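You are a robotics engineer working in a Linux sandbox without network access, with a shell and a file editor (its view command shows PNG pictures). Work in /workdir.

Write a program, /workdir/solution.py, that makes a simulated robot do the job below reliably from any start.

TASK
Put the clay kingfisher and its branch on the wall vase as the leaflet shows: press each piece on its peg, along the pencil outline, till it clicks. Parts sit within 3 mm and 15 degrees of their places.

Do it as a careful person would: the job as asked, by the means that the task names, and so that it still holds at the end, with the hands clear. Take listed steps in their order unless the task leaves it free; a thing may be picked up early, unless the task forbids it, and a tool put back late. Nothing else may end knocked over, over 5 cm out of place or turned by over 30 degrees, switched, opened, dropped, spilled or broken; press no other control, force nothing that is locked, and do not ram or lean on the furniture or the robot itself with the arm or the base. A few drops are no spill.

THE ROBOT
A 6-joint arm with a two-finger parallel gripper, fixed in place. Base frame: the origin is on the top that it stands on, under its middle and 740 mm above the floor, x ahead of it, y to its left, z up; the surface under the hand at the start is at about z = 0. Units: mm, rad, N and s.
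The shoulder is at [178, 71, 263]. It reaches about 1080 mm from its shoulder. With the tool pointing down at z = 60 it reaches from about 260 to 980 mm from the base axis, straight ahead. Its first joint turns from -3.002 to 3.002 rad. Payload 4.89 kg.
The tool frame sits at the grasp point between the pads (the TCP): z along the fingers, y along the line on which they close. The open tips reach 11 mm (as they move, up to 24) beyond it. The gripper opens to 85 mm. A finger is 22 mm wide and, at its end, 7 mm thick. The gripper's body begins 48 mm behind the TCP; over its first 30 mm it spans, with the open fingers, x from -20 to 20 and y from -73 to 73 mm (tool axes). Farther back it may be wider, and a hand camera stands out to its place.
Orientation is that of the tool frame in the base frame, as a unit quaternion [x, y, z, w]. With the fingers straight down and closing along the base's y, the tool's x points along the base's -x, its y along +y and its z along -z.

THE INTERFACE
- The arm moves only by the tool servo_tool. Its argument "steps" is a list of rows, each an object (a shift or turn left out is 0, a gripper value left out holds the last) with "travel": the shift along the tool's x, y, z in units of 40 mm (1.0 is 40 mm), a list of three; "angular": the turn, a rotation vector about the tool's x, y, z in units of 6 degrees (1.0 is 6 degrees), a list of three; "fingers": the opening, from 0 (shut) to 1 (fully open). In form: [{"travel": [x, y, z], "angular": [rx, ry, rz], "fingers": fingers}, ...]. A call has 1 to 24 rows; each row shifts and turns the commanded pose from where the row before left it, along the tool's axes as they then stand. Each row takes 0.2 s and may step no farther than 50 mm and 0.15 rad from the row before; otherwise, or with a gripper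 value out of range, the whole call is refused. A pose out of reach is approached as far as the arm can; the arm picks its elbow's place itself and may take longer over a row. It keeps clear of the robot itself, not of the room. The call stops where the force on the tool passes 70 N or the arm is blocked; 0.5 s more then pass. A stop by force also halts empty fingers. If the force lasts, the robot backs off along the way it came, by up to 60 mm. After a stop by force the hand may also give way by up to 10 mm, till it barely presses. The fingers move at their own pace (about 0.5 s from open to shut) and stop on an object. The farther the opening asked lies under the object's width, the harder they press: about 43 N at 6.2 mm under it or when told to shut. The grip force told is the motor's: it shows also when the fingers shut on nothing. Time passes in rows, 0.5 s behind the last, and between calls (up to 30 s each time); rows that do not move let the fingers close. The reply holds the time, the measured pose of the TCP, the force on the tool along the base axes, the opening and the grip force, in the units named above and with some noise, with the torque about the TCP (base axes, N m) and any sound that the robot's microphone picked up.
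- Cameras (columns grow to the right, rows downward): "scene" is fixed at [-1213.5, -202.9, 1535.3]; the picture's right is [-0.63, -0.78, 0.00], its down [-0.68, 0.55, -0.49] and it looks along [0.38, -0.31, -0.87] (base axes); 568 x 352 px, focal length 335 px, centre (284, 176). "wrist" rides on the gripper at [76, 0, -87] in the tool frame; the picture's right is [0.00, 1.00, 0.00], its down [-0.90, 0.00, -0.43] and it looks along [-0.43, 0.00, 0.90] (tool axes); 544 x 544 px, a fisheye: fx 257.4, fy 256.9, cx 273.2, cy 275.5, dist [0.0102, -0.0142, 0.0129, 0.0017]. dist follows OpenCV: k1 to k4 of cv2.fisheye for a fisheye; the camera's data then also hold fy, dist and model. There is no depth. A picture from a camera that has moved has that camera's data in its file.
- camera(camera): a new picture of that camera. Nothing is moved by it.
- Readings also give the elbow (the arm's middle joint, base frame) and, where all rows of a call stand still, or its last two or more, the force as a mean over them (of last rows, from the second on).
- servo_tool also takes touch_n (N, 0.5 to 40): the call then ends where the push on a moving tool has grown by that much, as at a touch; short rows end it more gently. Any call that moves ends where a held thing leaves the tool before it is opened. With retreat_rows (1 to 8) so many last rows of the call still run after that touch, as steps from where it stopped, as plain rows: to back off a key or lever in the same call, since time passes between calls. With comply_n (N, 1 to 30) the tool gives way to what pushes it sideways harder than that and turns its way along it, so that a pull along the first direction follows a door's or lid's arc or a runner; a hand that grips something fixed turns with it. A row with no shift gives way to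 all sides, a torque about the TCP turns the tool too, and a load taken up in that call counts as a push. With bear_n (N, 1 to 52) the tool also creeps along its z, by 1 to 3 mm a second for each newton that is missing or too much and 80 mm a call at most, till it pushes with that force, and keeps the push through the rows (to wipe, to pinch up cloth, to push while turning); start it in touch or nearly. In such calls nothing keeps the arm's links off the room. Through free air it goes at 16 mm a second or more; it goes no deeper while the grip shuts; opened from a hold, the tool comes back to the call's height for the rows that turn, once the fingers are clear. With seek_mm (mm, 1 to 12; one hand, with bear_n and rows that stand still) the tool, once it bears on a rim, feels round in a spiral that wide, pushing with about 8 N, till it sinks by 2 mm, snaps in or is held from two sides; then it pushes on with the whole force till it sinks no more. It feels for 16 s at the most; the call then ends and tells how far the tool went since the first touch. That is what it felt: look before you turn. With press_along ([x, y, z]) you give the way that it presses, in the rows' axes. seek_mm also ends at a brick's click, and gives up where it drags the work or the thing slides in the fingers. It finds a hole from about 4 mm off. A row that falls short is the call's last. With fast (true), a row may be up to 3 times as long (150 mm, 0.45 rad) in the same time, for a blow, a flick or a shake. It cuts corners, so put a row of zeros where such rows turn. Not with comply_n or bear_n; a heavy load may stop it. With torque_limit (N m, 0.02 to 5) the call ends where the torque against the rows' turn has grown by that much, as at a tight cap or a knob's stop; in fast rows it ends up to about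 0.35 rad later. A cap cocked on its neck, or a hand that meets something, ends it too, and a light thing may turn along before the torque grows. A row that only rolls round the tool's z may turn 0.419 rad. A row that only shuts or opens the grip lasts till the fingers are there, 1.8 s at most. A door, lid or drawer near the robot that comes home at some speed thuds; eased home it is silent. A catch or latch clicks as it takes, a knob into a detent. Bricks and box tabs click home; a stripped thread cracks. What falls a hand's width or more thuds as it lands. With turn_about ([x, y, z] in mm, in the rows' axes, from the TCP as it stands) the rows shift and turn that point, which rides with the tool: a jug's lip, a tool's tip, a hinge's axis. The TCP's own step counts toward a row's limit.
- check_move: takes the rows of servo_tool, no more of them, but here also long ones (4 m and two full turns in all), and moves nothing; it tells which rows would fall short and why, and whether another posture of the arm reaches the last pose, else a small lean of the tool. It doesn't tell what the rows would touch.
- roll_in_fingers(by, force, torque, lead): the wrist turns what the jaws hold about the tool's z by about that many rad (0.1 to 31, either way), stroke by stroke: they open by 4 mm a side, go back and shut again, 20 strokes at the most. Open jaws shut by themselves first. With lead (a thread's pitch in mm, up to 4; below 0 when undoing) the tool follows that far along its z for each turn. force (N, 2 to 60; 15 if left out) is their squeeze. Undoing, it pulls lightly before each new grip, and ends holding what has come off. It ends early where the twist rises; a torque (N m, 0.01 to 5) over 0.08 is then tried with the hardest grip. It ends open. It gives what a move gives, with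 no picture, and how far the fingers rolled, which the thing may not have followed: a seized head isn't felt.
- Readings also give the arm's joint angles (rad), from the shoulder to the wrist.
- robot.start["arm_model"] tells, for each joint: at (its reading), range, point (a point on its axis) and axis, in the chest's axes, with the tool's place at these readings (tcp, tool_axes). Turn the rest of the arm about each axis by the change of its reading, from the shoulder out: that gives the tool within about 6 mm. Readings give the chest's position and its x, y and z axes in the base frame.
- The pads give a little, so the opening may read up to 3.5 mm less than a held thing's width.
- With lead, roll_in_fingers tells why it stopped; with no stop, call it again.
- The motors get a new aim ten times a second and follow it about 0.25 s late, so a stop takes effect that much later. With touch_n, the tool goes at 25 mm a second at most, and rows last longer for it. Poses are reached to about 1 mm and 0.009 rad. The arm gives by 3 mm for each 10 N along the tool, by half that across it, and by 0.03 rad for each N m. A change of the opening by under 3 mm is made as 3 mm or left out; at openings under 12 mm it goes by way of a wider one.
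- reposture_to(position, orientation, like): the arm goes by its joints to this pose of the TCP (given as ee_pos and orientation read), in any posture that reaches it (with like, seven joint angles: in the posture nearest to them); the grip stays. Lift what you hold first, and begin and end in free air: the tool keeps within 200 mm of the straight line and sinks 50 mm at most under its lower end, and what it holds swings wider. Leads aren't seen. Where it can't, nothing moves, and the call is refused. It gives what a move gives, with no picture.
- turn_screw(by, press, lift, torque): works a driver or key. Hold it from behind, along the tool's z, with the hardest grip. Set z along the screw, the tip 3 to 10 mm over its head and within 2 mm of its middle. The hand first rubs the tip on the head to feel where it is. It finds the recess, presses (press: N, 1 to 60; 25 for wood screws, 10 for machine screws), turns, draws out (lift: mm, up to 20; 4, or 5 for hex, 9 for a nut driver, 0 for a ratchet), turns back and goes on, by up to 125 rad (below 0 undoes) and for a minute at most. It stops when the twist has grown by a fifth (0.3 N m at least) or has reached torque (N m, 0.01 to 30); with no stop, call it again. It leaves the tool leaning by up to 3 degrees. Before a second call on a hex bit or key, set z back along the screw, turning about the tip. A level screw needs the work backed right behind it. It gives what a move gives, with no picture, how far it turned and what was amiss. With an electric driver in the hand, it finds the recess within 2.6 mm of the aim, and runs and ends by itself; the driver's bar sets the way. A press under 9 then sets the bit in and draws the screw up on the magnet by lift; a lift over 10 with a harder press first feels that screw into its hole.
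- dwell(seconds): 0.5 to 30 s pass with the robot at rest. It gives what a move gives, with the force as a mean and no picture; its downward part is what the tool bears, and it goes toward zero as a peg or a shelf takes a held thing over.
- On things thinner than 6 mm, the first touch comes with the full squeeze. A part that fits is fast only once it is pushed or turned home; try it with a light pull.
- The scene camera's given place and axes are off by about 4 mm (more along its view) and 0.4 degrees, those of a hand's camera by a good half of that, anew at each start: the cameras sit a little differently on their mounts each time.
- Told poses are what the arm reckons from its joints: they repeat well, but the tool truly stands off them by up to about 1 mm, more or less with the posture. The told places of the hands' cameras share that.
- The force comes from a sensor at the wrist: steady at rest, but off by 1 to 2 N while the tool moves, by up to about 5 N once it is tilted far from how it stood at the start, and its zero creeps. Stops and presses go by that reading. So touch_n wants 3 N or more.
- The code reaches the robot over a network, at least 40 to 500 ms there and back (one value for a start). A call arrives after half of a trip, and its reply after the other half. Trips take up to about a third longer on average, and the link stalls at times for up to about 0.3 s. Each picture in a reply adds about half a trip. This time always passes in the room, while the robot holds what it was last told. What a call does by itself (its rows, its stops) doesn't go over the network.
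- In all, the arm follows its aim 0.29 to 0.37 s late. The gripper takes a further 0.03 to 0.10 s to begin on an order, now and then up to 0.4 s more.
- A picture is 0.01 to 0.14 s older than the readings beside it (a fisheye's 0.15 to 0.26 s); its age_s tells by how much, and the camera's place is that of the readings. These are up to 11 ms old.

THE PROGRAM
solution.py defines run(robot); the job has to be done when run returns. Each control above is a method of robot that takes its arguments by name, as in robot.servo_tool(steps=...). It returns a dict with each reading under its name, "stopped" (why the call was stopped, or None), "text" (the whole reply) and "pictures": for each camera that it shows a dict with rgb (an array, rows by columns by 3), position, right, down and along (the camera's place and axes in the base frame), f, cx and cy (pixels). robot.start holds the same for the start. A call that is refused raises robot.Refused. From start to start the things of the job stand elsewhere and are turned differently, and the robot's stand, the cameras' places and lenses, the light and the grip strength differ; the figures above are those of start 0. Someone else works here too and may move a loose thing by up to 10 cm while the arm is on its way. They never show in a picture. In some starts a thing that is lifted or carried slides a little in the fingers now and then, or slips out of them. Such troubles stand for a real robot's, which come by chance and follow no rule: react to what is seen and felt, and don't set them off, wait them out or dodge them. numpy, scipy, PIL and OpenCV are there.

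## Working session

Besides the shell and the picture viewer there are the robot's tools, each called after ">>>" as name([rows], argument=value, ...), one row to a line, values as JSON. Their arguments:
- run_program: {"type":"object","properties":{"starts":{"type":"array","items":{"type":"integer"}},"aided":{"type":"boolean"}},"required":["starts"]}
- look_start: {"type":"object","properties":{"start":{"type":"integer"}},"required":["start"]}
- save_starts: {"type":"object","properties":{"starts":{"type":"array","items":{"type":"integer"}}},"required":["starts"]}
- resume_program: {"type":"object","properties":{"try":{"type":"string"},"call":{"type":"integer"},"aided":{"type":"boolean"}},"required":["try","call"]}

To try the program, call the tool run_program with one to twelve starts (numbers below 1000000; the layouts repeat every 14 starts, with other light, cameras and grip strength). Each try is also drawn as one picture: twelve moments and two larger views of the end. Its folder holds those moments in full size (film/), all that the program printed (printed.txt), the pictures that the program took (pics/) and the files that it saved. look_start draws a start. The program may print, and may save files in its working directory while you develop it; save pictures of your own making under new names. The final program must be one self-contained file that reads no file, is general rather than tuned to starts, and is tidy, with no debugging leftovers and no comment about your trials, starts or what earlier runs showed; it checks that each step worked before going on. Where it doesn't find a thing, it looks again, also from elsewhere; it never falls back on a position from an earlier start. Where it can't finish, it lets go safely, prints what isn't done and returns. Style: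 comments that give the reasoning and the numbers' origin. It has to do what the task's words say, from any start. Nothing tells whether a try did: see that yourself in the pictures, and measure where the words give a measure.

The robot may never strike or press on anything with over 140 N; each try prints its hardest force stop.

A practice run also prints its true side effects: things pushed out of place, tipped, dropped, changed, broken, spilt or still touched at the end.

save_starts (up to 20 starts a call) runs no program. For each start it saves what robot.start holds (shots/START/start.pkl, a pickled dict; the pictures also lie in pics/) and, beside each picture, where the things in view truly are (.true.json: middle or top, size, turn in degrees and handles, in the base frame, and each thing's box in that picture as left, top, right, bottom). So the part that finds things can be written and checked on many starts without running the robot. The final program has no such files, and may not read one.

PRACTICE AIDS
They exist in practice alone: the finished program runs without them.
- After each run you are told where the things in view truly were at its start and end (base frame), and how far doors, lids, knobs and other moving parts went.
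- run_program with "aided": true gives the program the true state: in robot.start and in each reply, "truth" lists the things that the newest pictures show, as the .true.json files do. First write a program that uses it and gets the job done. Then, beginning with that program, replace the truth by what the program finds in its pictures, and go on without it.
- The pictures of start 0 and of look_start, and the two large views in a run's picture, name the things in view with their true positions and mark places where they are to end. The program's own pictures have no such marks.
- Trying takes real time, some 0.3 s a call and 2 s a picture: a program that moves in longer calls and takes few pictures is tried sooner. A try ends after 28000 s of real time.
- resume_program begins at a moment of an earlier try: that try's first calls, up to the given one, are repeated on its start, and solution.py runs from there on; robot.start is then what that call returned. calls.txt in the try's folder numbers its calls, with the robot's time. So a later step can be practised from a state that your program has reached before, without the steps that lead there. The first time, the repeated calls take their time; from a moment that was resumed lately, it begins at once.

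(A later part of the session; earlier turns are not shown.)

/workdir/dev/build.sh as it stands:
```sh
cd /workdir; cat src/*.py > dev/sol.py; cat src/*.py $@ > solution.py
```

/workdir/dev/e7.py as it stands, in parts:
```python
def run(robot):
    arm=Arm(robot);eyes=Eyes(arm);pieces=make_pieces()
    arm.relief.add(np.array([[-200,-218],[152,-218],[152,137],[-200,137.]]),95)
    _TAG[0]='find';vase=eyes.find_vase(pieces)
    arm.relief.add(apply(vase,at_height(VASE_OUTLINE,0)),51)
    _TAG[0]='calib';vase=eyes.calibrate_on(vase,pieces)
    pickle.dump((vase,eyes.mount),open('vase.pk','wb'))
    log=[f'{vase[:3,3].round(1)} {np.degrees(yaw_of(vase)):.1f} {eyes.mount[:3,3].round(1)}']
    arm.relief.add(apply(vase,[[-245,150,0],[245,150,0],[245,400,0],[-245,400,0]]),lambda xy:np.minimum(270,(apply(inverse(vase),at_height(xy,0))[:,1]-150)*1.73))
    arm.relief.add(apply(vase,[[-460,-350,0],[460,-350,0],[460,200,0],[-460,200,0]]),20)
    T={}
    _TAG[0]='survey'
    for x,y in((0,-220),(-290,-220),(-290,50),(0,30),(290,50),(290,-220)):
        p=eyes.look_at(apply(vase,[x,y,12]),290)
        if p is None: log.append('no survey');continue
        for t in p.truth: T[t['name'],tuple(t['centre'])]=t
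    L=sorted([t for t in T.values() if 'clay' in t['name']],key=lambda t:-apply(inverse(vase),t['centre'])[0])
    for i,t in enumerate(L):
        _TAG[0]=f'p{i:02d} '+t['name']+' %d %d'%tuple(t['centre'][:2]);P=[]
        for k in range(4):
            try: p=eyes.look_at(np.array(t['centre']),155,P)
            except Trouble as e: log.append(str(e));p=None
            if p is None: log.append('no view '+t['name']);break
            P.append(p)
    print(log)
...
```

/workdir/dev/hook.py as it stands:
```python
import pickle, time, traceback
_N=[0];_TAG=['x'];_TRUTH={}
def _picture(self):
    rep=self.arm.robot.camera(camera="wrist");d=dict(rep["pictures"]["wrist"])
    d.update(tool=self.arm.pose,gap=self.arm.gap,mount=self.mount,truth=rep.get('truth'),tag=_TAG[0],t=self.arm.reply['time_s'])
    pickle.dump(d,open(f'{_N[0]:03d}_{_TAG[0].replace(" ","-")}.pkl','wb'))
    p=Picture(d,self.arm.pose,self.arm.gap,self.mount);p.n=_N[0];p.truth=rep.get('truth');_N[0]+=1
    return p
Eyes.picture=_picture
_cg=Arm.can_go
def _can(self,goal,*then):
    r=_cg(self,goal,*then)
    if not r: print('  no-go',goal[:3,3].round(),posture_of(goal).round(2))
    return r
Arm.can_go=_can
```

>>> run_program(starts=[14,18,16,25], aided=true)

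```text
start 14: the program ran to its end; ended at 252 s after 212 calls; force stops 0; side effects: none; picture: runs/010_start14/film.png
truly, at the start (base frame, mm): terracotta wall vase middle [601.0, -425.0, 26.0], turned -45.0 degrees; clay kingfisher body middle [462.0, -267.0, 20.0], turned -8.0 degrees; clay kingfisher tail middle [415.0, -414.0, 12.0], turned 129.0 degrees; clay kingfisher head middle [492.0, -105.0, 20.0], turned 112.0 degrees; clay kingfisher beak middle [380.0, -223.0, 18.0], turned -75.0 degrees; clay kingfisher wing middle [294.0, -171.0, 18.0], turned 89.0 degrees; clay kingfisher eye middle [431.0, -202.0, 18.0], turned 9.0 degrees; long clay branch middle [627.0, -853.0, 6.0], turned 51.0 degrees; short clay twig middle [549.0, -739.0, 6.0], turned 165.0 degrees; green clay leaf middle [462.0, -632.0, 6.0], turned -11.0 degrees; yellow clay leaf middle [732.0, -497.0, 14.0], turned 176.0 degrees; clay fish middle [374.0, -478.0, 6.0], turned -111.0 degrees; pink clay flower middle [884.0, -500.0, 18.0], turned 57.0 degrees; pink clay flower middle [823.0, -456.0, 18.0], turned -144.0 degrees; bird ware board middle [400.0, -223.0, 6.0], turned -45.0 degrees; kingfisher leaflet middle [788.0, -237.0, 133.0], turned -45.0 degrees
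truly, at the end (base frame, mm): terracotta wall vase middle [601.0, -425.0, 26.0], turned -45.0 degrees; clay kingfisher body middle [462.0, -267.0, 20.0], turned -8.0 degrees; clay kingfisher tail middle [415.0, -414.0, 12.0], turned 129.0 degrees; clay kingfisher head middle [492.0, -105.0, 20.0], turned 112.0 degrees; clay kingfisher beak middle [380.0, -223.0, 18.0], turned -75.0 degrees; clay kingfisher wing middle [294.0, -171.0, 18.0], turned 89.0 degrees; clay kingfisher eye middle [431.0, -202.0, 18.0], turned 9.0 degrees; pink clay flower middle [884.0, -500.0, 18.0], turned 57.0 degrees; pink clay flower middle [679.0, -634.0, 18.0], turned 54.0 degrees; pink clay flower middle [823.0, -456.0, 18.0], turned -144.0 degrees; bird ware board middle [400.0, -223.0, 6.0], turned -45.0 degrees; folded yellow t-shirt middle [348.0, -218.0, -247.0], turned -44.0 degrees; folded yellow t-shirt middle [342.0, -214.0, -268.0], turned -46.0 degrees; shirt ware board middle [343.0, -216.0, -284.0], turned -45.0 degrees
['[ 600.3 -423.6   -0. ] -45.3 [-0.3  0.   0.8]', 'no survey']

start 18: the program ran to its end; ended at 266 s after 217 calls; force stops 0; side effects: none; picture: runs/010_start18/film.png
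truly, at the start (base frame, mm): terracotta wall vase middle [483.0, -310.0, 26.0], turned -48.0 degrees; clay kingfisher body middle [227.0, -309.0, 15.0], turned 34.0 degrees; clay kingfisher tail middle [183.0, -160.0, 18.0], turned 98.0 degrees; clay kingfisher head middle [344.0, 21.0, 20.0], turned -97.0 degrees; clay kingfisher beak middle [274.0, -116.0, 18.0], turned -75.0 degrees; clay kingfisher wing middle [182.0, -69.0, 18.0], turned -55.0 degrees; clay kingfisher eye middle [303.0, -273.0, 18.0], turned -173.0 degrees; long clay branch middle [710.0, -489.0, 18.0], turned -122.0 degrees; short clay twig middle [639.0, -706.0, 13.0], turned 176.0 degrees; green clay leaf middle [495.0, -495.0, 6.0], turned -85.0 degrees; yellow clay leaf middle [766.0, -445.0, 18.0], turned 165.0 degrees; clay fish middle [450.0, -131.0, 18.0], turned -137.0 degrees; pink clay flower middle [773.0, -550.0, 18.0], turned 50.0 degrees; pink clay flower middle [725.0, -558.0, 18.0], turned -58.0 degrees; pink clay flower middle [436.0, -723.0, 6.0], turned 5.0 degrees; kingfisher leaflet middle [682.0, -131.0, 133.0], turned -45.0 degrees
truly, at the end (base frame, mm): terracotta wall vase middle [483.0, -310.0, 26.0], turned -48.0 degrees; clay kingfisher body middle [227.0, -309.0, 15.0], turned 34.0 degrees; clay kingfisher tail middle [183.0, -160.0, 18.0], turned 98.0 degrees; clay kingfisher head middle [344.0, 21.0, 20.0], turned -97.0 degrees; clay kingfisher beak middle [274.0, -116.0, 18.0], turned -75.0 degrees; clay kingfisher wing middle [182.0, -69.0, 18.0], turned -55.0 degrees; clay kingfisher eye middle [303.0, -273.0, 18.0], turned -173.0 degrees; long clay branch middle [710.0, -489.0, 18.0], turned -122.0 degrees; short clay twig middle [639.0, -706.0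, 13.0], turned 176.0 degrees; green clay leaf middle [495.0, -495.0, 6.0], turned -85.0 degrees; yellow clay leaf middle [766.0, -445.0, 18.0], turned 165.0 degrees; clay fish middle [450.0, -131.0, 18.0], turned -137.0 degrees; pink clay flower middle [773.0, -550.0, 18.0], turned 50.0 degrees; pink clay flower middle [725.0, -558.0, 18.0], turned -58.0 degrees; pink clay flower middle [436.0, -723.0, 6.0], turned 5.0 degrees; bird ware board middle [293.0, -117.0, 6.0], turned -45.0 degrees
['[ 482.3 -311.7   -1.2] -48.2 [-1.4 -1.2 -3.6]', 'no survey', "the arm didn't arrive (out of reach)", 'no view clay kingfisher head']

start 16: the program ran to its end; ended at 292 s after 220 calls; force stops 0; side effects: none; picture: runs/010_start16/film.png
truly, at the start (base frame, mm): terracotta wall vase middle [572.0, 126.0, 26.0], turned 1.0 degrees; clay kingfisher body middle [343.0, -27.0, 20.0], turned -136.0 degrees; clay kingfisher tail middle [230.0, -5.0, 18.0], turned 14.0 degrees; clay kingfisher head middle [502.0, -54.0, 8.0], turned 4.0 degrees; clay kingfisher beak middle [276.0, 111.0, 18.0], turned -30.0 degrees; clay kingfisher wing middle [311.0, 186.0, 18.0], turned -32.0 degrees; clay kingfisher eye middle [439.0, 233.0, 6.0], turned -165.0 degrees; long clay branch middle [770.0, -97.0, 6.0], turned 0.0 degrees; short clay twig middle [740.0, 24.0, 18.0], turned 165.0 degrees; yellow clay leaf middle [572.0, -91.0, 6.0], turned 139.0 degrees; clay fish middle [263.0, 282.0, 18.0], turned -67.0 degrees; pink clay flower middle [712.0, 155.0, 11.0], turned -3.0 degrees
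truly, at the end (base frame, mm): terracotta wall vase middle [572.0, 126.0, 26.0], turned 1.0 degrees; clay kingfisher body middle [343.0, -27.0, 20.0], turned -136.0 degrees; clay kingfisher tail middle [230.0, -5.0, 18.0], turned 14.0 degrees; clay kingfisher head middle [502.0, -54.0, 8.0], turned 4.0 degrees; clay kingfisher beak middle [276.0, 111.0, 18.0], turned -30.0 degrees; clay kingfisher wing middle [311.0, 186.0, 18.0], turned -32.0 degrees; yellow clay leaf middle [572.0, -91.0, 6.0], turned 139.0 degrees; bird ware board middle [290.0, 125.0, 6.0], turned 0.0 degrees; folded yellow t-shirt middle [250.0, 92.0, -247.0], turned 1.0 degrees; folded yellow t-shirt middle [243.0, 90.0, -268.0], turned -1.0 degrees; shirt ware board middle [245.0, 90.0, -284.0], turned 0.0 degrees
['[571.1 125.4  -0.8] 0.3 [ 1.2 -1.1  5.8]', 'no survey']

start 25: the program ran to its end; ended at 316 s after 220 calls; force stops 0; side effects: none; picture: runs/010_start25/film.png
truly, at the start (base frame, mm): terracotta wall vase middle [625.0, 74.0, 26.0], turned 0.0 degrees; clay kingfisher body middle [403.0, -48.0, 20.0], turned -152.0 degrees; clay kingfisher tail middle [490.0, -19.0, 11.0], turned 173.0 degrees; clay kingfisher head middle [285.0, 171.0, 20.0], turned 0.0 degrees; clay kingfisher beak middle [326.0, 61.0, 18.0], turned -30.0 degrees; clay kingfisher wing middle [452.0, -229.0, 6.0], turned 138.0 degrees; clay kingfisher eye middle [528.0, -104.0, 6.0], turned -87.0 degrees; long clay branch middle [805.0, 81.0, 18.0], turned 164.0 degrees; short clay twig middle [772.0, -124.0, 14.0], turned -111.0 degrees; yellow clay leaf middle [998.0, -22.0, 18.0], turned 21.0 degrees; clay fish middle [183.0, 128.0, 6.0], turned 95.0 degrees;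 pink clay flower middle [823.0, -62.0, 18.0], turned 140.0 degrees
truly, at the end (base frame, mm): terracotta wall vase middle [625.0, 74.0, 26.0], turned 0.0 degrees; clay kingfisher body middle [403.0, -48.0, 20.0], turned -152.0 degrees; clay kingfisher tail middle [490.0, -19.0, 11.0], turned 173.0 degrees; clay kingfisher head middle [285.0, 171.0, 20.0], turned 0.0 degrees; clay kingfisher wing middle [452.0, -229.0, 6.0], turned 138.0 degrees; clay kingfisher eye middle [528.0, -104.0, 6.0], turned -87.0 degrees; long clay branch middle [805.0, 81.0, 18.0], turned 164.0 degrees; clay fish middle [183.0, 128.0, 6.0], turned 95.0 degrees; bird ware board middle [340.0, 75.0, 6.0], turned 0.0 degrees; kingfisher leaflet middle [607.0, 346.0, 133.0], turned -1.0 degrees
['[ 6.241e+02  7.290e+01 -3.000e-01] 0.3 [-2.6 -0.1  4.7]', 'no survey']
```

```bash
ls /workdir/runs; df -h /workdir | tail -1
```

```text
002_start3
003_start3
004_start4
006_start10
007_start18
008_start18
009_start14
009_start18
010_start14
010_start16
010_start18
010_start25
/dev/vda        252G  1.9G   80G   3% /
```

```bash
cd /workdir; sed -i 's/\[x,y,12\]),290/[x,y,30]),270/' dev/e7.py; sed -i "s/except Trouble as e: log.append(str(e))/except Trouble as e: log.append(str(e)+arm.reply['text'][-160:]+str(posture_of(arm.pose).round(2)))/" dev/e7.py; sh dev/build.sh dev/hook.py dev/e7.py
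```

```text
(no output)
```

>>> run_program(starts=[15,3,19,20,7,8,9,24,26,27], aided=true)

```text
start 15: the program ran to its end; ended at 298 s after 217 calls; force stops 0; side effects: none; picture: runs/011_start15/film.png
truly, at the start (base frame, mm): terracotta wall vase middle [696.0, -244.0, 26.0], turned -42.0 degrees; clay kingfisher body middle [365.0, -177.0, 15.0], turned 115.0 degrees; clay kingfisher tail middle [506.0, -140.0, 18.0], turned -1.0 degrees; clay kingfisher head middle [494.0, 90.0, 20.0], turned 21.0 degrees; clay kingfisher beak middle [486.0, -46.0, 18.0], turned -75.0 degrees; clay kingfisher wing middle [632.0, 62.0, 16.0], turned -8.0 degrees; clay kingfisher eye middle [403.0, 17.0, 18.0], turned 140.0 degrees; long clay branch middle [817.0, -519.0, 18.0], turned -33.0 degrees; green clay leaf middle [847.0, -595.0, 18.0], turned 56.0 degrees; yellow clay leaf middle [705.0, -574.0, 6.0], turned 148.0 degrees; clay fish middle [591.0, -7.0, 18.0], turned 91.0 degrees; pink clay flower middle [516.0, -412.0, 6.0], turned -80.0 degrees; pink clay flower middle [738.0, -485.0, 18.0], turned 179.0 degrees; pink clay flower middle [881.0, -476.0, 18.0], turned -85.0 degrees; bird ware board middle [506.0, -46.0, 6.0], turned -45.0 degrees
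truly, at the end (base frame, mm): terracotta wall vase middle [696.0, -244.0, 26.0], turned -42.0 degrees; clay kingfisher body middle [365.0, -177.0, 15.0], turned 115.0 degrees; clay kingfisher tail middle [506.0, -140.0, 18.0], turned -1.0 degrees; clay kingfisher head middle [494.0, 90.0, 20.0], turned 21.0 degrees; clay kingfisher beak middle [486.0, -46.0, 18.0], turned -75.0 degrees; clay kingfisher wing middle [632.0, 62.0, 16.0], turned -8.0 degrees; clay kingfisher eye middle [403.0, 17.0, 18.0], turned 140.0 degrees; long clay branch middle [817.0, -519.0, 18.0], turned -33.0 degrees; clay fish middle [591.0, -7.0, 18.0], turned 91.0 degrees; bird ware board middle [506.0, -46.0, 6.0], turned -45.0 degrees
['[ 6.956e+02 -2.437e+02 -5.000e-01] -42.1 [ 0.9 -0.6  5.1]']

start 3: the program ran to its end; ended at 300 s after 214 calls; force stops 0; side effects: none; picture: runs/011_start3/film.png
truly, at the start (base frame, mm): terracotta wall vase middle [625.0, -166.0, 26.0], turned -43.0 degrees; clay kingfisher body middle [530.0, 114.0, 20.0], turned 85.0 degrees; clay kingfisher tail middle [311.0, -36.0, 18.0], turned 138.0 degrees; clay kingfisher head middle [331.0, 75.0, 20.0], turned 18.0 degrees; clay kingfisher beak middle [415.0, 25.0, 18.0], turned -75.0 degrees; clay kingfisher wing middle [400.0, 160.0, 18.0], turned -100.0 degrees; clay kingfisher eye middle [494.0, -358.0, 6.0], turned 162.0 degrees; long clay branch middle [686.0, -622.0, 6.0], turned 132.0 degrees; short clay twig middle [852.0, -472.0, 18.0], turned 33.0 degrees; green clay leaf middle [711.0, -432.0, 18.0], turned -82.0 degrees; clay fish middle [342.0, -127.0, 13.0], turned -132.0 degrees; pink clay flower middle [922.0, -379.0, 18.0], turned 138.0 degrees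; pink clay flower middle [818.0, -188.0, 6.0], turned -52.0 degrees; pink clay flower middle [929.0, -309.0, 18.0], turned -112.0 degrees; bird ware board middle [435.0, 25.0, 6.0], turned -45.0 degrees; kingfisher leaflet middle [829.0, 18.0, 133.0], turned -45.0 degrees
truly, at the end (base frame, mm): terracotta wall vase middle [625.0, -166.0, 26.0], turned -43.0 degrees; clay kingfisher body middle [530.0, 114.0, 20.0], turned 85.0 degrees; clay kingfisher tail middle [311.0, -36.0, 18.0], turned 138.0 degrees; clay kingfisher head middle [331.0, 75.0, 20.0], turned 18.0 degrees; clay kingfisher beak middle [415.0, 25.0, 18.0], turned -75.0 degrees; clay kingfisher wing middle [400.0, 160.0, 18.0], turned -100.0 degrees; long clay branch middle [686.0, -622.0, 6.0], turned 132.0 degrees; pink clay flower middle [818.0, -188.0, 6.0], turned -52.0 degrees; bird ware board middle [435.0, 25.0, 6.0], turned -45.0 degrees; kingfisher leaflet middle [829.0, 18.0, 133.0], turned -45.0 degrees
['[ 6.249e+02 -1.664e+02 -3.000e-01] -43.3 [-0.5  1.6  1.2]']

start 19: the program ran to its end; ended at 250 s after 216 calls; force stops 0; side effects: none; picture: runs/011_start19/film.png
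truly, at the start (base frame, mm): terracotta wall vase middle [713.0, -264.0, 26.0], turned -45.0 degrees; clay kingfisher body middle [501.0, 82.0, 20.0], turned -112.0 degrees; clay kingfisher tail middle [393.0, -167.0, 18.0], turned 175.0 degrees; clay kingfisher head middle [432.0, -7.0, 20.0], turned -50.0 degrees; clay kingfisher beak middle [487.0, -61.0, 18.0], turned -77.0 degrees; clay kingfisher wing middle [535.0, -188.0, 18.0], turned -18.0 degrees; clay kingfisher eye middle [360.0, -63.0, 18.0], turned -88.0 degrees; long clay branch middle [944.0, -551.0, 18.0], turned -23.0 degrees; short clay twig middle [584.0, -573.0, 6.0], turned 90.0 degrees; green clay leaf middle [848.0, -588.0, 18.0], turned -17.0 degrees; yellow clay leaf middle [794.0, -460.0, 18.0], turned 11.0 degrees; clay fish middle [606.0, -142.0, 18.0], turned 1.0 degrees; pink clay flower middle [582.0, -464.0, 6.0], turned 28.0 degrees; pink clay flower middle [809.0, -369.0, 18.0], turned 24.0 degrees; pink clay flower middle [863.0, -416.0, 18.0], turned 32.0 degrees; bird ware board middle [507.0, -62.0, 6.0], turned -47.0 degrees
truly, at the end (base frame, mm): terracotta wall vase middle [713.0, -264.0, 26.0], turned -45.0 degrees; clay kingfisher body middle [501.0, 82.0, 20.0], turned -112.0 degrees; clay kingfisher tail middle [393.0, -167.0, 18.0], turned 175.0 degrees; clay kingfisher head middle [432.0, -7.0, 20.0], turned -50.0 degrees; clay kingfisher beak middle [487.0, -61.0, 18.0], turned -77.0 degrees; clay kingfisher wing middle [535.0, -188.0, 18.0], turned -18.0 degrees; clay kingfisher eye middle [393.0, -112.0, 18.0], turned -100.0 degrees; long clay branch middle [944.0, -551.0, 18.0], turned -23.0 degrees; short clay twig middle [584.0, -573.0, 6.0], turned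 90.0 degrees; green clay leaf middle [848.0, -588.0, 18.0], turned -17.0 degrees; yellow clay leaf middle [794.0, -460.0, 18.0], turned 11.0 degrees; clay fish middle [606.0, -142.0, 18.0], turned 1.0 degrees; pink clay flower middle [582.0, -464.0, 6.0], turned 28.0 degrees; pink clay flower middle [809.0, -369.0, 18.0], turned 24.0 degrees; pink clay flower middle [863.0, -416.0, 18.0], turned 32.0 degrees; bird ware board middle [507.0, -62.0, 6.0], turned -47.0 degrees
['[ 7.111e+02 -2.638e+02 -2.000e-01] -44.8 [-0.6 -1.3  2.8]']

start 20: the program ran to its end; ended at 259 s after 220 calls; force stops 0; side effects: none; picture: runs/011_start20/film.png
truly, at the start (base frame, mm): terracotta wall vase middle [633.0, -171.0, 26.0], turned -43.0 degrees; clay kingfisher body middle [417.0, -117.0, 20.0], turned -152.0 degrees; clay kingfisher tail middle [376.0, 147.0, 18.0], turned 75.0 degrees; clay kingfisher head middle [468.0, -275.0, 8.0], turned 39.0 degrees; clay kingfisher beak middle [415.0, 25.0, 18.0], turned -75.0 degrees; clay kingfisher wing middle [543.0, 123.0, 18.0], turned 152.0 degrees; clay kingfisher eye middle [314.0, 144.0, 6.0], turned 77.0 degrees; long clay branch middle [669.0, -468.0, 13.0], turned -151.0 degrees; short clay twig middle [584.0, -512.0, 6.0], turned 91.0 degrees; green clay leaf middle [754.0, -355.0, 18.0], turned 145.0 degrees; yellow clay leaf middle [892.0, -376.0, 18.0], turned 2.0 degrees; clay fish middle [452.0, -30.0, 18.0], turned -106.0 degrees; pink clay flower middle [988.0, -241.0, 6.0], turned 117.0 degrees; pink clay flower middle [807.0, -175.0, 6.0], turned -6.0 degrees; pink clay flower middle [924.0, -288.0, 18.0], turned -156.0 degrees; bird ware board middle [435.0, 25.0, 6.0],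 turned -45.0 degrees
truly, at the end (base frame, mm): terracotta wall vase middle [633.0, -171.0, 26.0], turned -43.0 degrees; clay kingfisher body middle [417.0, -117.0, 20.0], turned -152.0 degrees; clay kingfisher tail middle [376.0, 147.0, 18.0], turned 75.0 degrees; clay kingfisher head middle [468.0, -275.0, 8.0], turned 39.0 degrees; clay kingfisher beak middle [415.0, 25.0, 18.0], turned -75.0 degrees; clay kingfisher wing middle [543.0, 123.0, 18.0], turned 152.0 degrees; clay kingfisher eye middle [314.0, 144.0, 6.0], turned 77.0 degrees; long clay branch middle [669.0, -468.0, 13.0], turned -151.0 degrees; short clay twig middle [584.0, -512.0, 6.0], turned 91.0 degrees; green clay leaf middle [754.0, -355.0, 18.0], turned 145.0 degrees; yellow clay leaf middle [892.0, -376.0, 18.0], turned 2.0 degrees; clay fish middle [452.0, -30.0, 18.0], turned -106.0 degrees; pink clay flower middle [988.0, -241.0, 6.0], turned 117.0 degrees; pink clay flower middle [807.0, -175.0, 6.0], turned -6.0 degrees; pink clay flower middle [924.0, -288.0, 18.0], turned -156.0 degrees; bird ware board middle [435.0, 25.0, 6.0], turned -45.0 degrees
['[ 632.3 -171.2    0. ] -42.7 [0.1 3.2 1. ]']

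start 7: the program ran to its end; ended at 261 s after 218 calls; force stops 0; side effects: none; picture: runs/011_start7/film.png
truly, at the start (base frame, mm): terracotta wall vase middle [565.0, -389.0, 26.0], turned -45.0 degrees; clay kingfisher body middle [328.0, -48.0, 20.0], turned 98.0 degrees; clay kingfisher tail middle [506.0, -223.0, 18.0], turned -168.0 degrees; clay kingfisher head middle [386.0, -490.0, 8.0], turned -55.0 degrees; clay kingfisher beak middle [344.0, -187.0, 18.0], turned -75.0 degrees; clay kingfisher wing middle [282.0, -439.0, 6.0], turned -153.0 degrees; clay kingfisher eye middle [426.0, -54.0, 18.0], turned -93.0 degrees; long clay branch middle [438.0, -558.0, 6.0], turned 140.0 degrees; short clay twig middle [651.0, -641.0, 18.0], turned -131.0 degrees; green clay leaf middle [641.0, -767.0, 6.0], turned -85.0 degrees; clay fish middle [351.0, -284.0, 18.0], turned -98.0 degrees; pink clay flower middle [819.0, -527.0, 18.0], turned -172.0 degrees; pink clay flower middle [588.0, -629.0, 18.0], turned -61.0 degrees; pink clay flower middle [745.0, -436.0, 18.0], turned -147.0 degrees; bird ware board middle [364.0, -187.0, 6.0], turned -45.0 degrees; kingfisher leaflet middle [753.0, -202.0, 133.0], turned -45.0 degrees
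truly, at the end (base frame, mm): terracotta wall vase middle [565.0, -389.0, 26.0], turned -45.0 degrees; clay kingfisher body middle [328.0, -48.0, 20.0], turned 98.0 degrees; clay kingfisher tail middle [506.0, -223.0, 18.0], turned -168.0 degrees; clay kingfisher head middle [386.0, -490.0, 8.0], turned -55.0 degrees; clay kingfisher beak middle [344.0, -187.0, 18.0], turned -75.0 degrees; clay kingfisher wing middle [282.0, -439.0, 6.0], turned -153.0 degrees; clay kingfisher eye middle [426.0, -54.0, 18.0], turned -93.0 degrees; long clay branch middle [438.0, -558.0, 6.0], turned 140.0 degrees; short clay twig middle [651.0, -641.0, 18.0], turned -131.0 degrees; clay fish middle [427.0, -251.0, 18.0], turned -98.0 degrees; pink clay flower middle [588.0, -629.0, 18.0], turned -61.0 degrees; bird ware board middle [364.0, -187.0, 6.0], turned -45.0 degrees; kingfisher leaflet middle [753.0, -202.0, 133.0], turned -45.0 degrees
['[ 5.655e+02 -3.904e+02  1.000e-01] -45.4 [-1.9  4.  -2.8]']

start 8: the program ran to its end; ended at 291 s after 218 calls; force stops 0; side effects: none; picture: runs/011_start8/film.png
truly, at the start (base frame, mm): terracotta wall vase middle [603.0, -425.0, 26.0], turned -45.0 degrees; clay kingfisher body middle [347.0, -406.0, 19.0], turned 173.0 degrees; clay kingfisher tail middle [397.0, -323.0, 18.0], turned -156.0 degrees; clay kingfisher head middle [528.0, -282.0, 20.0], turned -131.0 degrees; clay kingfisher beak middle [380.0, -222.0, 18.0], turned -75.0 degrees; clay kingfisher wing middle [487.0, -88.0, 18.0], turned 50.0 degrees; clay kingfisher eye middle [308.0, -499.0, 6.0], turned -121.0 degrees; long clay branch middle [414.0, -587.0, 6.0], turned -83.0 degrees; short clay twig middle [658.0, -645.0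, 18.0], turned 13.0 degrees; green clay leaf middle [774.0, -477.0, 18.0], turned 161.0 degrees; yellow clay leaf middle [459.0, -673.0, 6.0], turned -110.0 degrees; clay fish middle [330.0, -141.0, 18.0], turned -19.0 degrees; pink clay flower middle [540.0, -630.0, 6.0], turned 178.0 degrees; pink clay flower middle [617.0, -757.0, 6.0], turned -98.0 degrees; pink clay flower middle [799.0, -735.0, 18.0], turned -24.0 degrees; kingfisher leaflet middle [788.0, -237.0, 133.0], turned -45.0 degrees
truly, at the end (base frame, mm): terracotta wall vase middle [603.0, -425.0, 26.0], turned -45.0 degrees; clay kingfisher body middle [347.0, -406.0, 19.0], turned 173.0 degrees; clay kingfisher tail middle [397.0, -323.0, 18.0], turned -156.0 degrees; clay kingfisher head middle [528.0, -282.0, 20.0], turned -131.0 degrees; clay kingfisher wing middle [487.0, -88.0, 18.0], turned 50.0 degrees; green clay leaf middle [774.0, -477.0, 18.0], turned 161.0 degrees; clay fish middle [330.0, -141.0, 18.0], turned -19.0 degrees; bird ware board middle [400.0, -223.0, 6.0], turned -45.0 degrees
['[ 6.024e+02 -4.262e+02 -3.000e-01] -45.4 [ 0.8 -2.4  2. ]']

start 9: the program ran to its end; ended at 264 s after 214 calls; force stops 0; side effects: none; picture: runs/011_start9/film.png
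truly, at the start (base frame, mm): terracotta wall vase middle [601.0, -283.0, 26.0], turned -45.0 degrees; clay kingfisher body middle [373.0, 42.0, 20.0], turned -102.0 degrees; clay kingfisher tail middle [475.0, -103.0, 18.0], turned -173.0 degrees; clay kingfisher head middle [403.0, -192.0, 20.0], turned 177.0 degrees; clay kingfisher beak middle [380.0, -81.0, 18.0], turned -75.0 degrees; clay kingfisher wing middle [579.0, -91.0, 18.0], turned -30.0 degrees; clay kingfisher eye middle [383.0, -247.0, 18.0], turned -125.0 degrees; long clay branch middle [694.0, -652.0, 15.0], turned -170.0 degrees; short clay twig middle [660.0, -559.0, 18.0], turned 60.0 degrees; green clay leaf middle [774.0, -419.0, 18.0], turned -57.0 degrees; yellow clay leaf middle [864.0, -548.0, 18.0], turned -149.0 degrees; clay fish middle [233.0, -267.0, 6.0], turned 82.0 degrees; pink clay flower middle [690.0, -388.0, 6.0], turned 165.0 degrees; pink clay flower middle [860.0, -471.0, 18.0], turned 14.0 degrees; pink clay flower middle [758.0, -580.0, 18.0], turned 2.0 degrees
truly, at the end (base frame, mm): terracotta wall vase middle [601.0, -283.0, 26.0], turned -45.0 degrees; clay kingfisher body middle [373.0, 42.0, 20.0], turned -102.0 degrees; clay kingfisher tail middle [475.0, -103.0, 18.0], turned -173.0 degrees; clay kingfisher beak middle [380.0, -81.0, 18.0], turned -75.0 degrees; clay kingfisher wing middle [579.0, -91.0, 18.0], turned -30.0 degrees; bird ware board middle [400.0, -81.0, 6.0], turned -45.0 degrees; folded yellow t-shirt middle [348.0, -76.0, -247.0], turned -44.0 degrees; folded yellow t-shirt middle [342.0, -73.0, -268.0], turned -46.0 degrees; shirt ware board middle [343.0, -74.0, -284.0], turned -45.0 degrees; kingfisher leaflet middle [788.0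, -96.0, 133.0], turned -45.0 degrees; pink lotus collar middle [153.0, 170.0, -270.0], turned -45.0 degrees
['[ 5.985e+02 -2.832e+02 -3.000e-01] -45.2 [ 0.7 -0.4  2.2]']

start 24: the program ran to its end; ended at 291 s after 218 calls; force stops 0; side effects: none; picture: runs/011_start24/film.png
truly, at the start (base frame, mm): terracotta wall vase middle [574.0, -319.0, 26.0], turned -43.0 degrees; clay kingfisher body middle [408.0, -457.0, 8.0], turned 69.0 degrees; clay kingfisher tail middle [425.0, -79.0, 18.0], turned 89.0 degrees; clay kingfisher head middle [379.0, 33.0, 20.0], turned 156.0 degrees; clay kingfisher beak middle [344.0, -116.0, 18.0], turned -75.0 degrees; clay kingfisher wing middle [266.0, -469.0, 6.0], turned -134.0 degrees; long clay branch middle [525.0, -600.0, 6.0], turned -106.0 degrees; short clay twig middle [818.0, -523.0, 18.0], turned 40.0 degrees; green clay leaf middle [685.0, -544.0, 18.0], turned 35.0 degrees; clay fish middle [245.0, -55.0, 18.0], turned 6.0 degrees; pink clay flower middle [687.0, -415.0, 18.0], turned -29.0 degrees; pink clay flower middle [603.0, -495.0, 18.0], turned -69.0 degrees; pink clay flower middle [750.0, -449.0, 18.0], turned 165.0 degrees; bird ware board middle [364.0, -117.0, 6.0], turned -45.0 degrees
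truly, at the end (base frame, mm): terracotta wall vase middle [574.0, -319.0, 26.0], turned -43.0 degrees; clay kingfisher body middle [408.0, -457.0, 8.0], turned 69.0 degrees; clay kingfisher tail middle [425.0, -79.0, 18.0], turned 89.0 degrees; clay kingfisher head middle [379.0, 33.0, 20.0], turned 156.0 degrees; clay kingfisher beak middle [344.0, -116.0, 18.0], turned -75.0 degrees; clay kingfisher wing middle [266.0, -469.0, 6.0], turned -134.0 degrees; long clay branch middle [525.0, -600.0, 6.0], turned -106.0 degrees; clay fish middle [245.0, -55.0, 18.0], turned 6.0 degrees; bird ware board middle [364.0, -117.0, 6.0], turned -45.0 degrees; kingfisher leaflet middle [753.0, -131.0, 133.0], turned -45.0 degrees
['[ 5.724e+02 -3.202e+02 -3.000e-01] -42.9 [ 0.5  1.1 -4.6]']

start 26: the program ran to its end; ended at 276 s after 207 calls; force stops 0; side effects: none; picture: runs/011_start26/film.png
truly, at the start (base frame, mm): terracotta wall vase middle [498.0, -452.0, 26.0], turned -45.0 degrees; clay kingfisher body middle [182.0, -410.0, 8.0], turned -132.0 degrees; clay kingfisher tail middle [211.0, -200.0, 18.0], turned -4.0 degrees; clay kingfisher head middle [407.0, -324.0, 20.0], turned -94.0 degrees; clay kingfisher beak middle [274.0, -258.0, 18.0], turned -75.0 degrees; clay kingfisher wing middle [286.0, -383.0, 18.0], turned -114.0 degrees; clay kingfisher eye middle [332.0, -128.0, 18.0], turned -126.0 degrees; short clay twig middle [437.0, -731.0, 6.0], turned -26.0 degrees; yellow clay leaf middle [532.0, -872.0, 6.0], turned 35.0 degrees; clay fish middle [319.0, -633.0, 6.0], turned 150.0 degrees; pink clay flower middle [579.0, -601.0, 18.0], turned -8.0 degrees; pink clay flower middle [692.0, -487.0, 18.0], turned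 -166.0 degrees; bird ware board middle [293.0, -258.0, 6.0], turned -45.0 degrees
truly, at the end (base frame, mm): terracotta wall vase middle [498.0, -452.0, 26.0], turned -45.0 degrees; clay kingfisher body middle [182.0, -410.0, 8.0], turned -132.0 degrees; clay kingfisher tail middle [211.0, -200.0, 18.0], turned -4.0 degrees; clay kingfisher beak middle [274.0, -258.0, 18.0], turned -75.0 degrees; clay kingfisher wing middle [286.0, -383.0, 18.0], turned -114.0 degrees; clay kingfisher eye middle [332.0, -128.0, 18.0], turned -126.0 degrees; yellow clay leaf middle [532.0, -872.0, 6.0], turned 35.0 degrees; bird ware board middle [293.0, -258.0, 6.0], turned -45.0 degrees; kingfisher leaflet middle [675.0, -258.0, 133.0], turned -44.0 degrees
['[ 497.4 -452.9   -0.6] -45.5 [ 0.8  1.4 -2.1]', 'no view pink clay flower']

start 27: the program ran to its end; ended at 240 s after 213 calls; force stops 0; side effects: none; picture: runs/011_start27/film.png
truly, at the start (base frame, mm): terracotta wall vase middle [639.0, -187.0, 26.0], turned -47.0 degrees; clay kingfisher body middle [570.0, 139.0, 16.0], turned -163.0 degrees; clay kingfisher tail middle [415.0, -240.0, 6.0], turned 145.0 degrees; clay kingfisher head middle [561.0, -33.0, 20.0], turned -146.0 degrees; clay kingfisher beak middle [415.0, 25.0, 18.0], turned -75.0 degrees; clay kingfisher wing middle [267.0, -29.0, 18.0], turned 150.0 degrees; clay kingfisher eye middle [407.0, 91.0, 18.0], turned -41.0 degrees; long clay branch middle [774.0, -397.0, 18.0], turned 72.0 degrees; green clay leaf middle [783.0, -510.0, 18.0], turned 46.0 degrees; clay fish middle [442.0, 122.0, 18.0], turned -52.0 degrees; pink clay flower middle [836.0, -262.0, 18.0], turned 28.0 degrees; pink clay flower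 middle [748.0, -309.0, 18.0], turned -53.0 degrees; pink clay flower middle [791.0, -238.0, 18.0], turned 141.0 degrees
truly, at the end (base frame, mm): terracotta wall vase middle [639.0, -187.0, 26.0], turned -47.0 degrees; clay kingfisher body middle [570.0, 139.0, 16.0], turned -163.0 degrees; clay kingfisher tail middle [415.0, -240.0, 6.0], turned 145.0 degrees; clay kingfisher head middle [561.0, -33.0, 20.0], turned -146.0 degrees; clay kingfisher beak middle [415.0, 25.0, 18.0], turned -75.0 degrees; clay kingfisher wing middle [267.0, -29.0, 18.0], turned 150.0 degrees; clay kingfisher eye middle [407.0, 91.0, 18.0], turned -41.0 degrees; long clay branch middle [774.0, -397.0, 18.0], turned 72.0 degrees; clay fish middle [442.0, 122.0, 18.0], turned -52.0 degrees; bird ware board middle [435.0, 25.0, 6.0], turned -45.0 degrees
['[ 6.381e+02 -1.871e+02 -3.000e-01] -46.9 [ 1.1  0.4 -3.6]', "the arm didn't arrive (out of reach)d)\njoints allow a turn about the tool's z of: [1.222, -4.712]\nchest position: [-0.0, 0.1, 263.1]\nchest axes: [[1.0, 0.0, 0.0], [0.0, 1.0, 0.0], [0.0, 0.0, 1.0]][-8.9000e-01  1.4618e+02  2.9860e+01  3.0000e-02  2.4000e-01  1.7300e+00]", 'no view clay kingfisher beak']
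```

```bash
cd /workdir && ls && ls src dev && cat src/10_kit.py
```

```text
dev
pics
runs
shots
solution.py
src
start0
dev:
base.py
build.sh
cam.py
e1.py
e2.py
e3.py
e4.py
e5.py
e6.py
e7.py
fitmap.py
hook.py
map.pkl
pegs.py
shapes.py
sol.py
t1.py

src:
10_kit.py
20_arm.py
30_camera.py
70_look.py
"""Press the clay kingfisher relief onto the pegs of the wall vase.

The hand camera finds the vase, is calibrated on the vase's pencil lines and maps
the bench. Then each piece, in the leaflet's order, is measured from several sides,
laid flat and face up if it isn't, carried over its peg and pressed till it snaps.
Lengths are in mm, angles in rad unless named degrees, poses are 4 x 4 matrices.
"""
import cv2
import numpy as np
from scipy import ndimage
from scipy.optimize import least_squares
from scipy.spatial.transform import Rotation

UP = np.array([0.0, 0.0, 1.0])


class Trouble(Exception):
    """A step didn't work out; the message says which."""


# ---------------------------------------------------------------- geometry

def pose(position=(0, 0, 0), turn=(0, 0, 0)):
    """A pose from a position and a rotation vector or matrix."""
    T = np.eye(4)
    T[:3, :3] = turn if np.ndim(turn) == 2 else cv2.Rodrigues(np.array(turn, float))[0]
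    T[:3, 3] = position
    return T


def inverse(T):
    return pose(-T[:3, :3].T @ T[:3, 3], T[:3, :3].T)


def apply(T, points):
    return np.asarray(points, float) @ T[:3, :3].T + T[:3, 3]


def shifted(T, by):
    return pose(by) @ T


def turn_of(T):
    return Rotation.from_matrix(T[:3, :3]).as_rotvec()


def yaw_of(T):
    return np.arctan2(T[1, 0], T[0, 0])


def tilt_of(T):
    return np.arccos(np.clip(T[2, 2], -1, 1))


def norm(v):
    return np.sqrt((np.asarray(v, float) ** 2).sum(-1))


def unit(v):
    return v / (norm(v)[..., None] + 1e-12)


def heading(angle):
    """Level unit vectors at these angles from x."""
    return np.stack([np.cos(angle), np.sin(angle), 0 * angle], -1)


def around(count):
    return np.arange(count) * 2 * np.pi / count


def at_height(xy, z):
    xy = np.asarray(xy, float)
    return np.concatenate([xy, np.broadcast_to(z, xy.shape[:-1])[..., None]], -1)


def hull_of(points):
    """Indices of the convex hull of 2D points, anticlockwise when y is up."""
    return cv2.convexHull(points.astype(np.float32), returnPoints=False)[:, 0]


def along_outline(outline, spacing):
    """Evenly spaced points on an anticlockwise outline, and their outward normals."""
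    closed = np.vstack([outline, outline[:1]])
    run_length = np.r_[0, np.cumsum(norm(np.diff(closed, axis=0)))]

    def point(s):
        return np.stack([np.interp(s % run_length[-1], run_length, c) for c in closed.T], -1)

    s = np.linspace(0, run_length[-1], int(run_length[-1] / spacing), endpoint=False)
    tangent = unit(point(s + 0.3) - point(s - 0.3))
    return point(s), np.c_[tangent[:, 1], -tangent[:, 0]]


# ---------------------------------------------------------------- the kit
# The vase's frame lies on the bench under its middle, with y toward its neck. The
# outlines and pegs were measured on the vase's face in rectified close pictures
# (to about 0.2 mm); each piece has the shape of its pencil outline.

def cut_oval(centre, radii, degrees, low, high):
    """An oval, trimmed to the box from low to high."""
    rim = apply(pose(turn=np.radians(degrees) * UP), heading(around(60)) * [*radii, 0])
    rim = np.clip(rim[:, :2] + centre, low, high)
    return rim[hull_of(rim)]


def round_bar(*discs):
    """The hull of some discs, each given as x, y, radius."""
    rim = np.vstack([heading(around(24))[:, :2] * r + [x, y] for x, y, r in discs])
    return rim[hull_of(rim)]


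def leaf_shape(blunt, sharp, half_width):
    """A pointed oval that is widest a little nearer to its blunt end."""
    t = np.linspace(0, 1, 21)[:, None]
    axis = np.subtract(sharp, blunt)
    side = unit(axis[::-1] * [-1, 1]) * half_width * np.abs(np.sin(np.pi * t ** 0.88)) ** 0.86
    return np.vstack([(blunt + t * axis - side)[:-1], (blunt + t * axis + side)[:0:-1]])


def blossom(centre):
    angle = around(40)
    return centre + heading(angle)[:, :2] * (10.6 + 1.8 * np.abs(np.cos(2.5 * angle)))[:, None]


FACE = 46.0  # height of the vase's flat face
PEG = 5.0  # height of a peg
VASE_SIDE = np.array([(55, -144), (58, -138), (54, -130), (64, -120), (85, -100), (98, -80),
                      (105, -60), (108, -30), (105, 0), (99, 20), (89, 40), (72, 60), (50, 80),
                      (40, 90), (34, 100), (34, 115), (45, 130), (53, 140), (48, 144)], float)
VASE_OUTLINE = np.vstack([VASE_SIDE, VASE_SIDE[::-1] * [-1, 1]])


class Piece:
    """A clay piece. Its frame sits at the mouth of its hole, with the vase's axes when seated."""

    def __init__(self, name, colour, peg, outline, across, grip=(0, 0), height=12.0,
                 level=FACE, symmetry=1, aside=(0, 0), carrier=None):
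        self.name, self.colour, self.height, self.symmetry = name, colour, height, symmetry
        self.seat = pose([*peg, level])  # in the vase's frame
        self.outline = outline - peg
        self.across = heading(np.radians(across))  # the jaws close along this line
        self.grip = np.array([*grip, 0.0])  # through this point
        self.aside = np.array([*aside, 0.0])  # the way away from a neighbour that it abuts
        self.carrier = carrier  # the piece that bears its peg, if the vase doesn't
        self.middle = np.r_[along_outline(self.outline, 1)[0].mean(0), height / 2]
        rim = self.outline - self.middle[:2]
        self.radius = norm(rim).max()
        # An upright wall under a rounded shoulder.
        self.points = np.vstack([at_height(self.middle[:2] + rim * size, height * z)
                                 for z, size in ((0, 1), (0.7, 1), (0.9, 0.92), (1, 0.75))])
        self.pose = None  # where it was last seen
        self.seated = False


def make_pieces():
    """The pieces in the leaflet's order; each grip leaves the fingers room at its turn."""
    def flower(name, peg, across, grip=(0, 0)):
        return Piece(name, "pink", peg, blossom(peg), across, grip, symmetry=5)

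    return [
        Piece("body", "orange", (-23.4, -17.1),
              cut_oval((-25.25, -16.75), (24.95, 46.75), -8.8, (-60, -58.5), (10, 18.2)),
              -8.8, grip=(-1.8, 0.3), height=16.5),
        Piece("head", "blue", (-20.6, 36.1),
              cut_oval((-18.6, 34.25), (24.9, 21.75), 1, (-50, 19.5), (3.5, 60)),
              0, grip=(0.6, -1.2), height=16.5, aside=(0, 1)),
        Piece("tail", "teal", (-34.8, -79.7),
              round_bar((-40.5, -63.6, 3.8), (-24.8, -63.6, 3.8), (-33.7, -102.1, 3.8),
                        (-42.0, -101.2, 3.8)), -6, aside=(0, -1)),
        Piece("beak", "black", (17.4, 35.3),
              round_bar((4.9, 42.9, 0.2), (4.9, 27.9, 0.2), (64.5, 34.2, 1.8)),
              89, grip=(2.6, 0), aside=(1, 0)),
        Piece("eye", "black", (-11.0, 40.0), round_bar((-11.0, 40.0, 6.0)), 0,
              level=FACE + 16.5, symmetry=12, carrier="head"),
        Piece("wing", "blue", (-28.0, -19.0), leaf_shape((-21.7, 13.5), (-34.3, -51.5), 13.3),
              -11, level=FACE + 16.5, carrier="body"),
        Piece("twig", "brown", (13.8, -70.4),
              round_bar((-7.1, -72.4, 6.25), (36.9, -68.2, 5.4)), 95.5),
        Piece("branch", "brown", (33.6, -30.5),
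              round_bar((4.8, -46.5, 6.65), (66.35, -12.25, 5.5)), 119),
        Piece("yellow leaf", "yellow", (58.6, -47.3),
              leaf_shape((43.1, -41.8), (74.15, -52.7), 8.45), 70.6, grip=(3.8, -1.3)),
        Piece("green leaf", "green", (27.5, 1.6),
              leaf_shape((14.5, -12.75), (40.5, 16.05), 9.0), 138),
        flower("left flower", (-63.85, -70.75), 108),
        flower("lower flower", (56.8, -84.0), 36),
        flower("upper flower", (60.3, 12.6), 36, grip=(2.1, -2.8)),
        Piece("fish", "white", (9.3, -106.2),
              leaf_shape((-14.9, -108.85), (33.5, -103.45), 9.4), 96.4),
    ]
```

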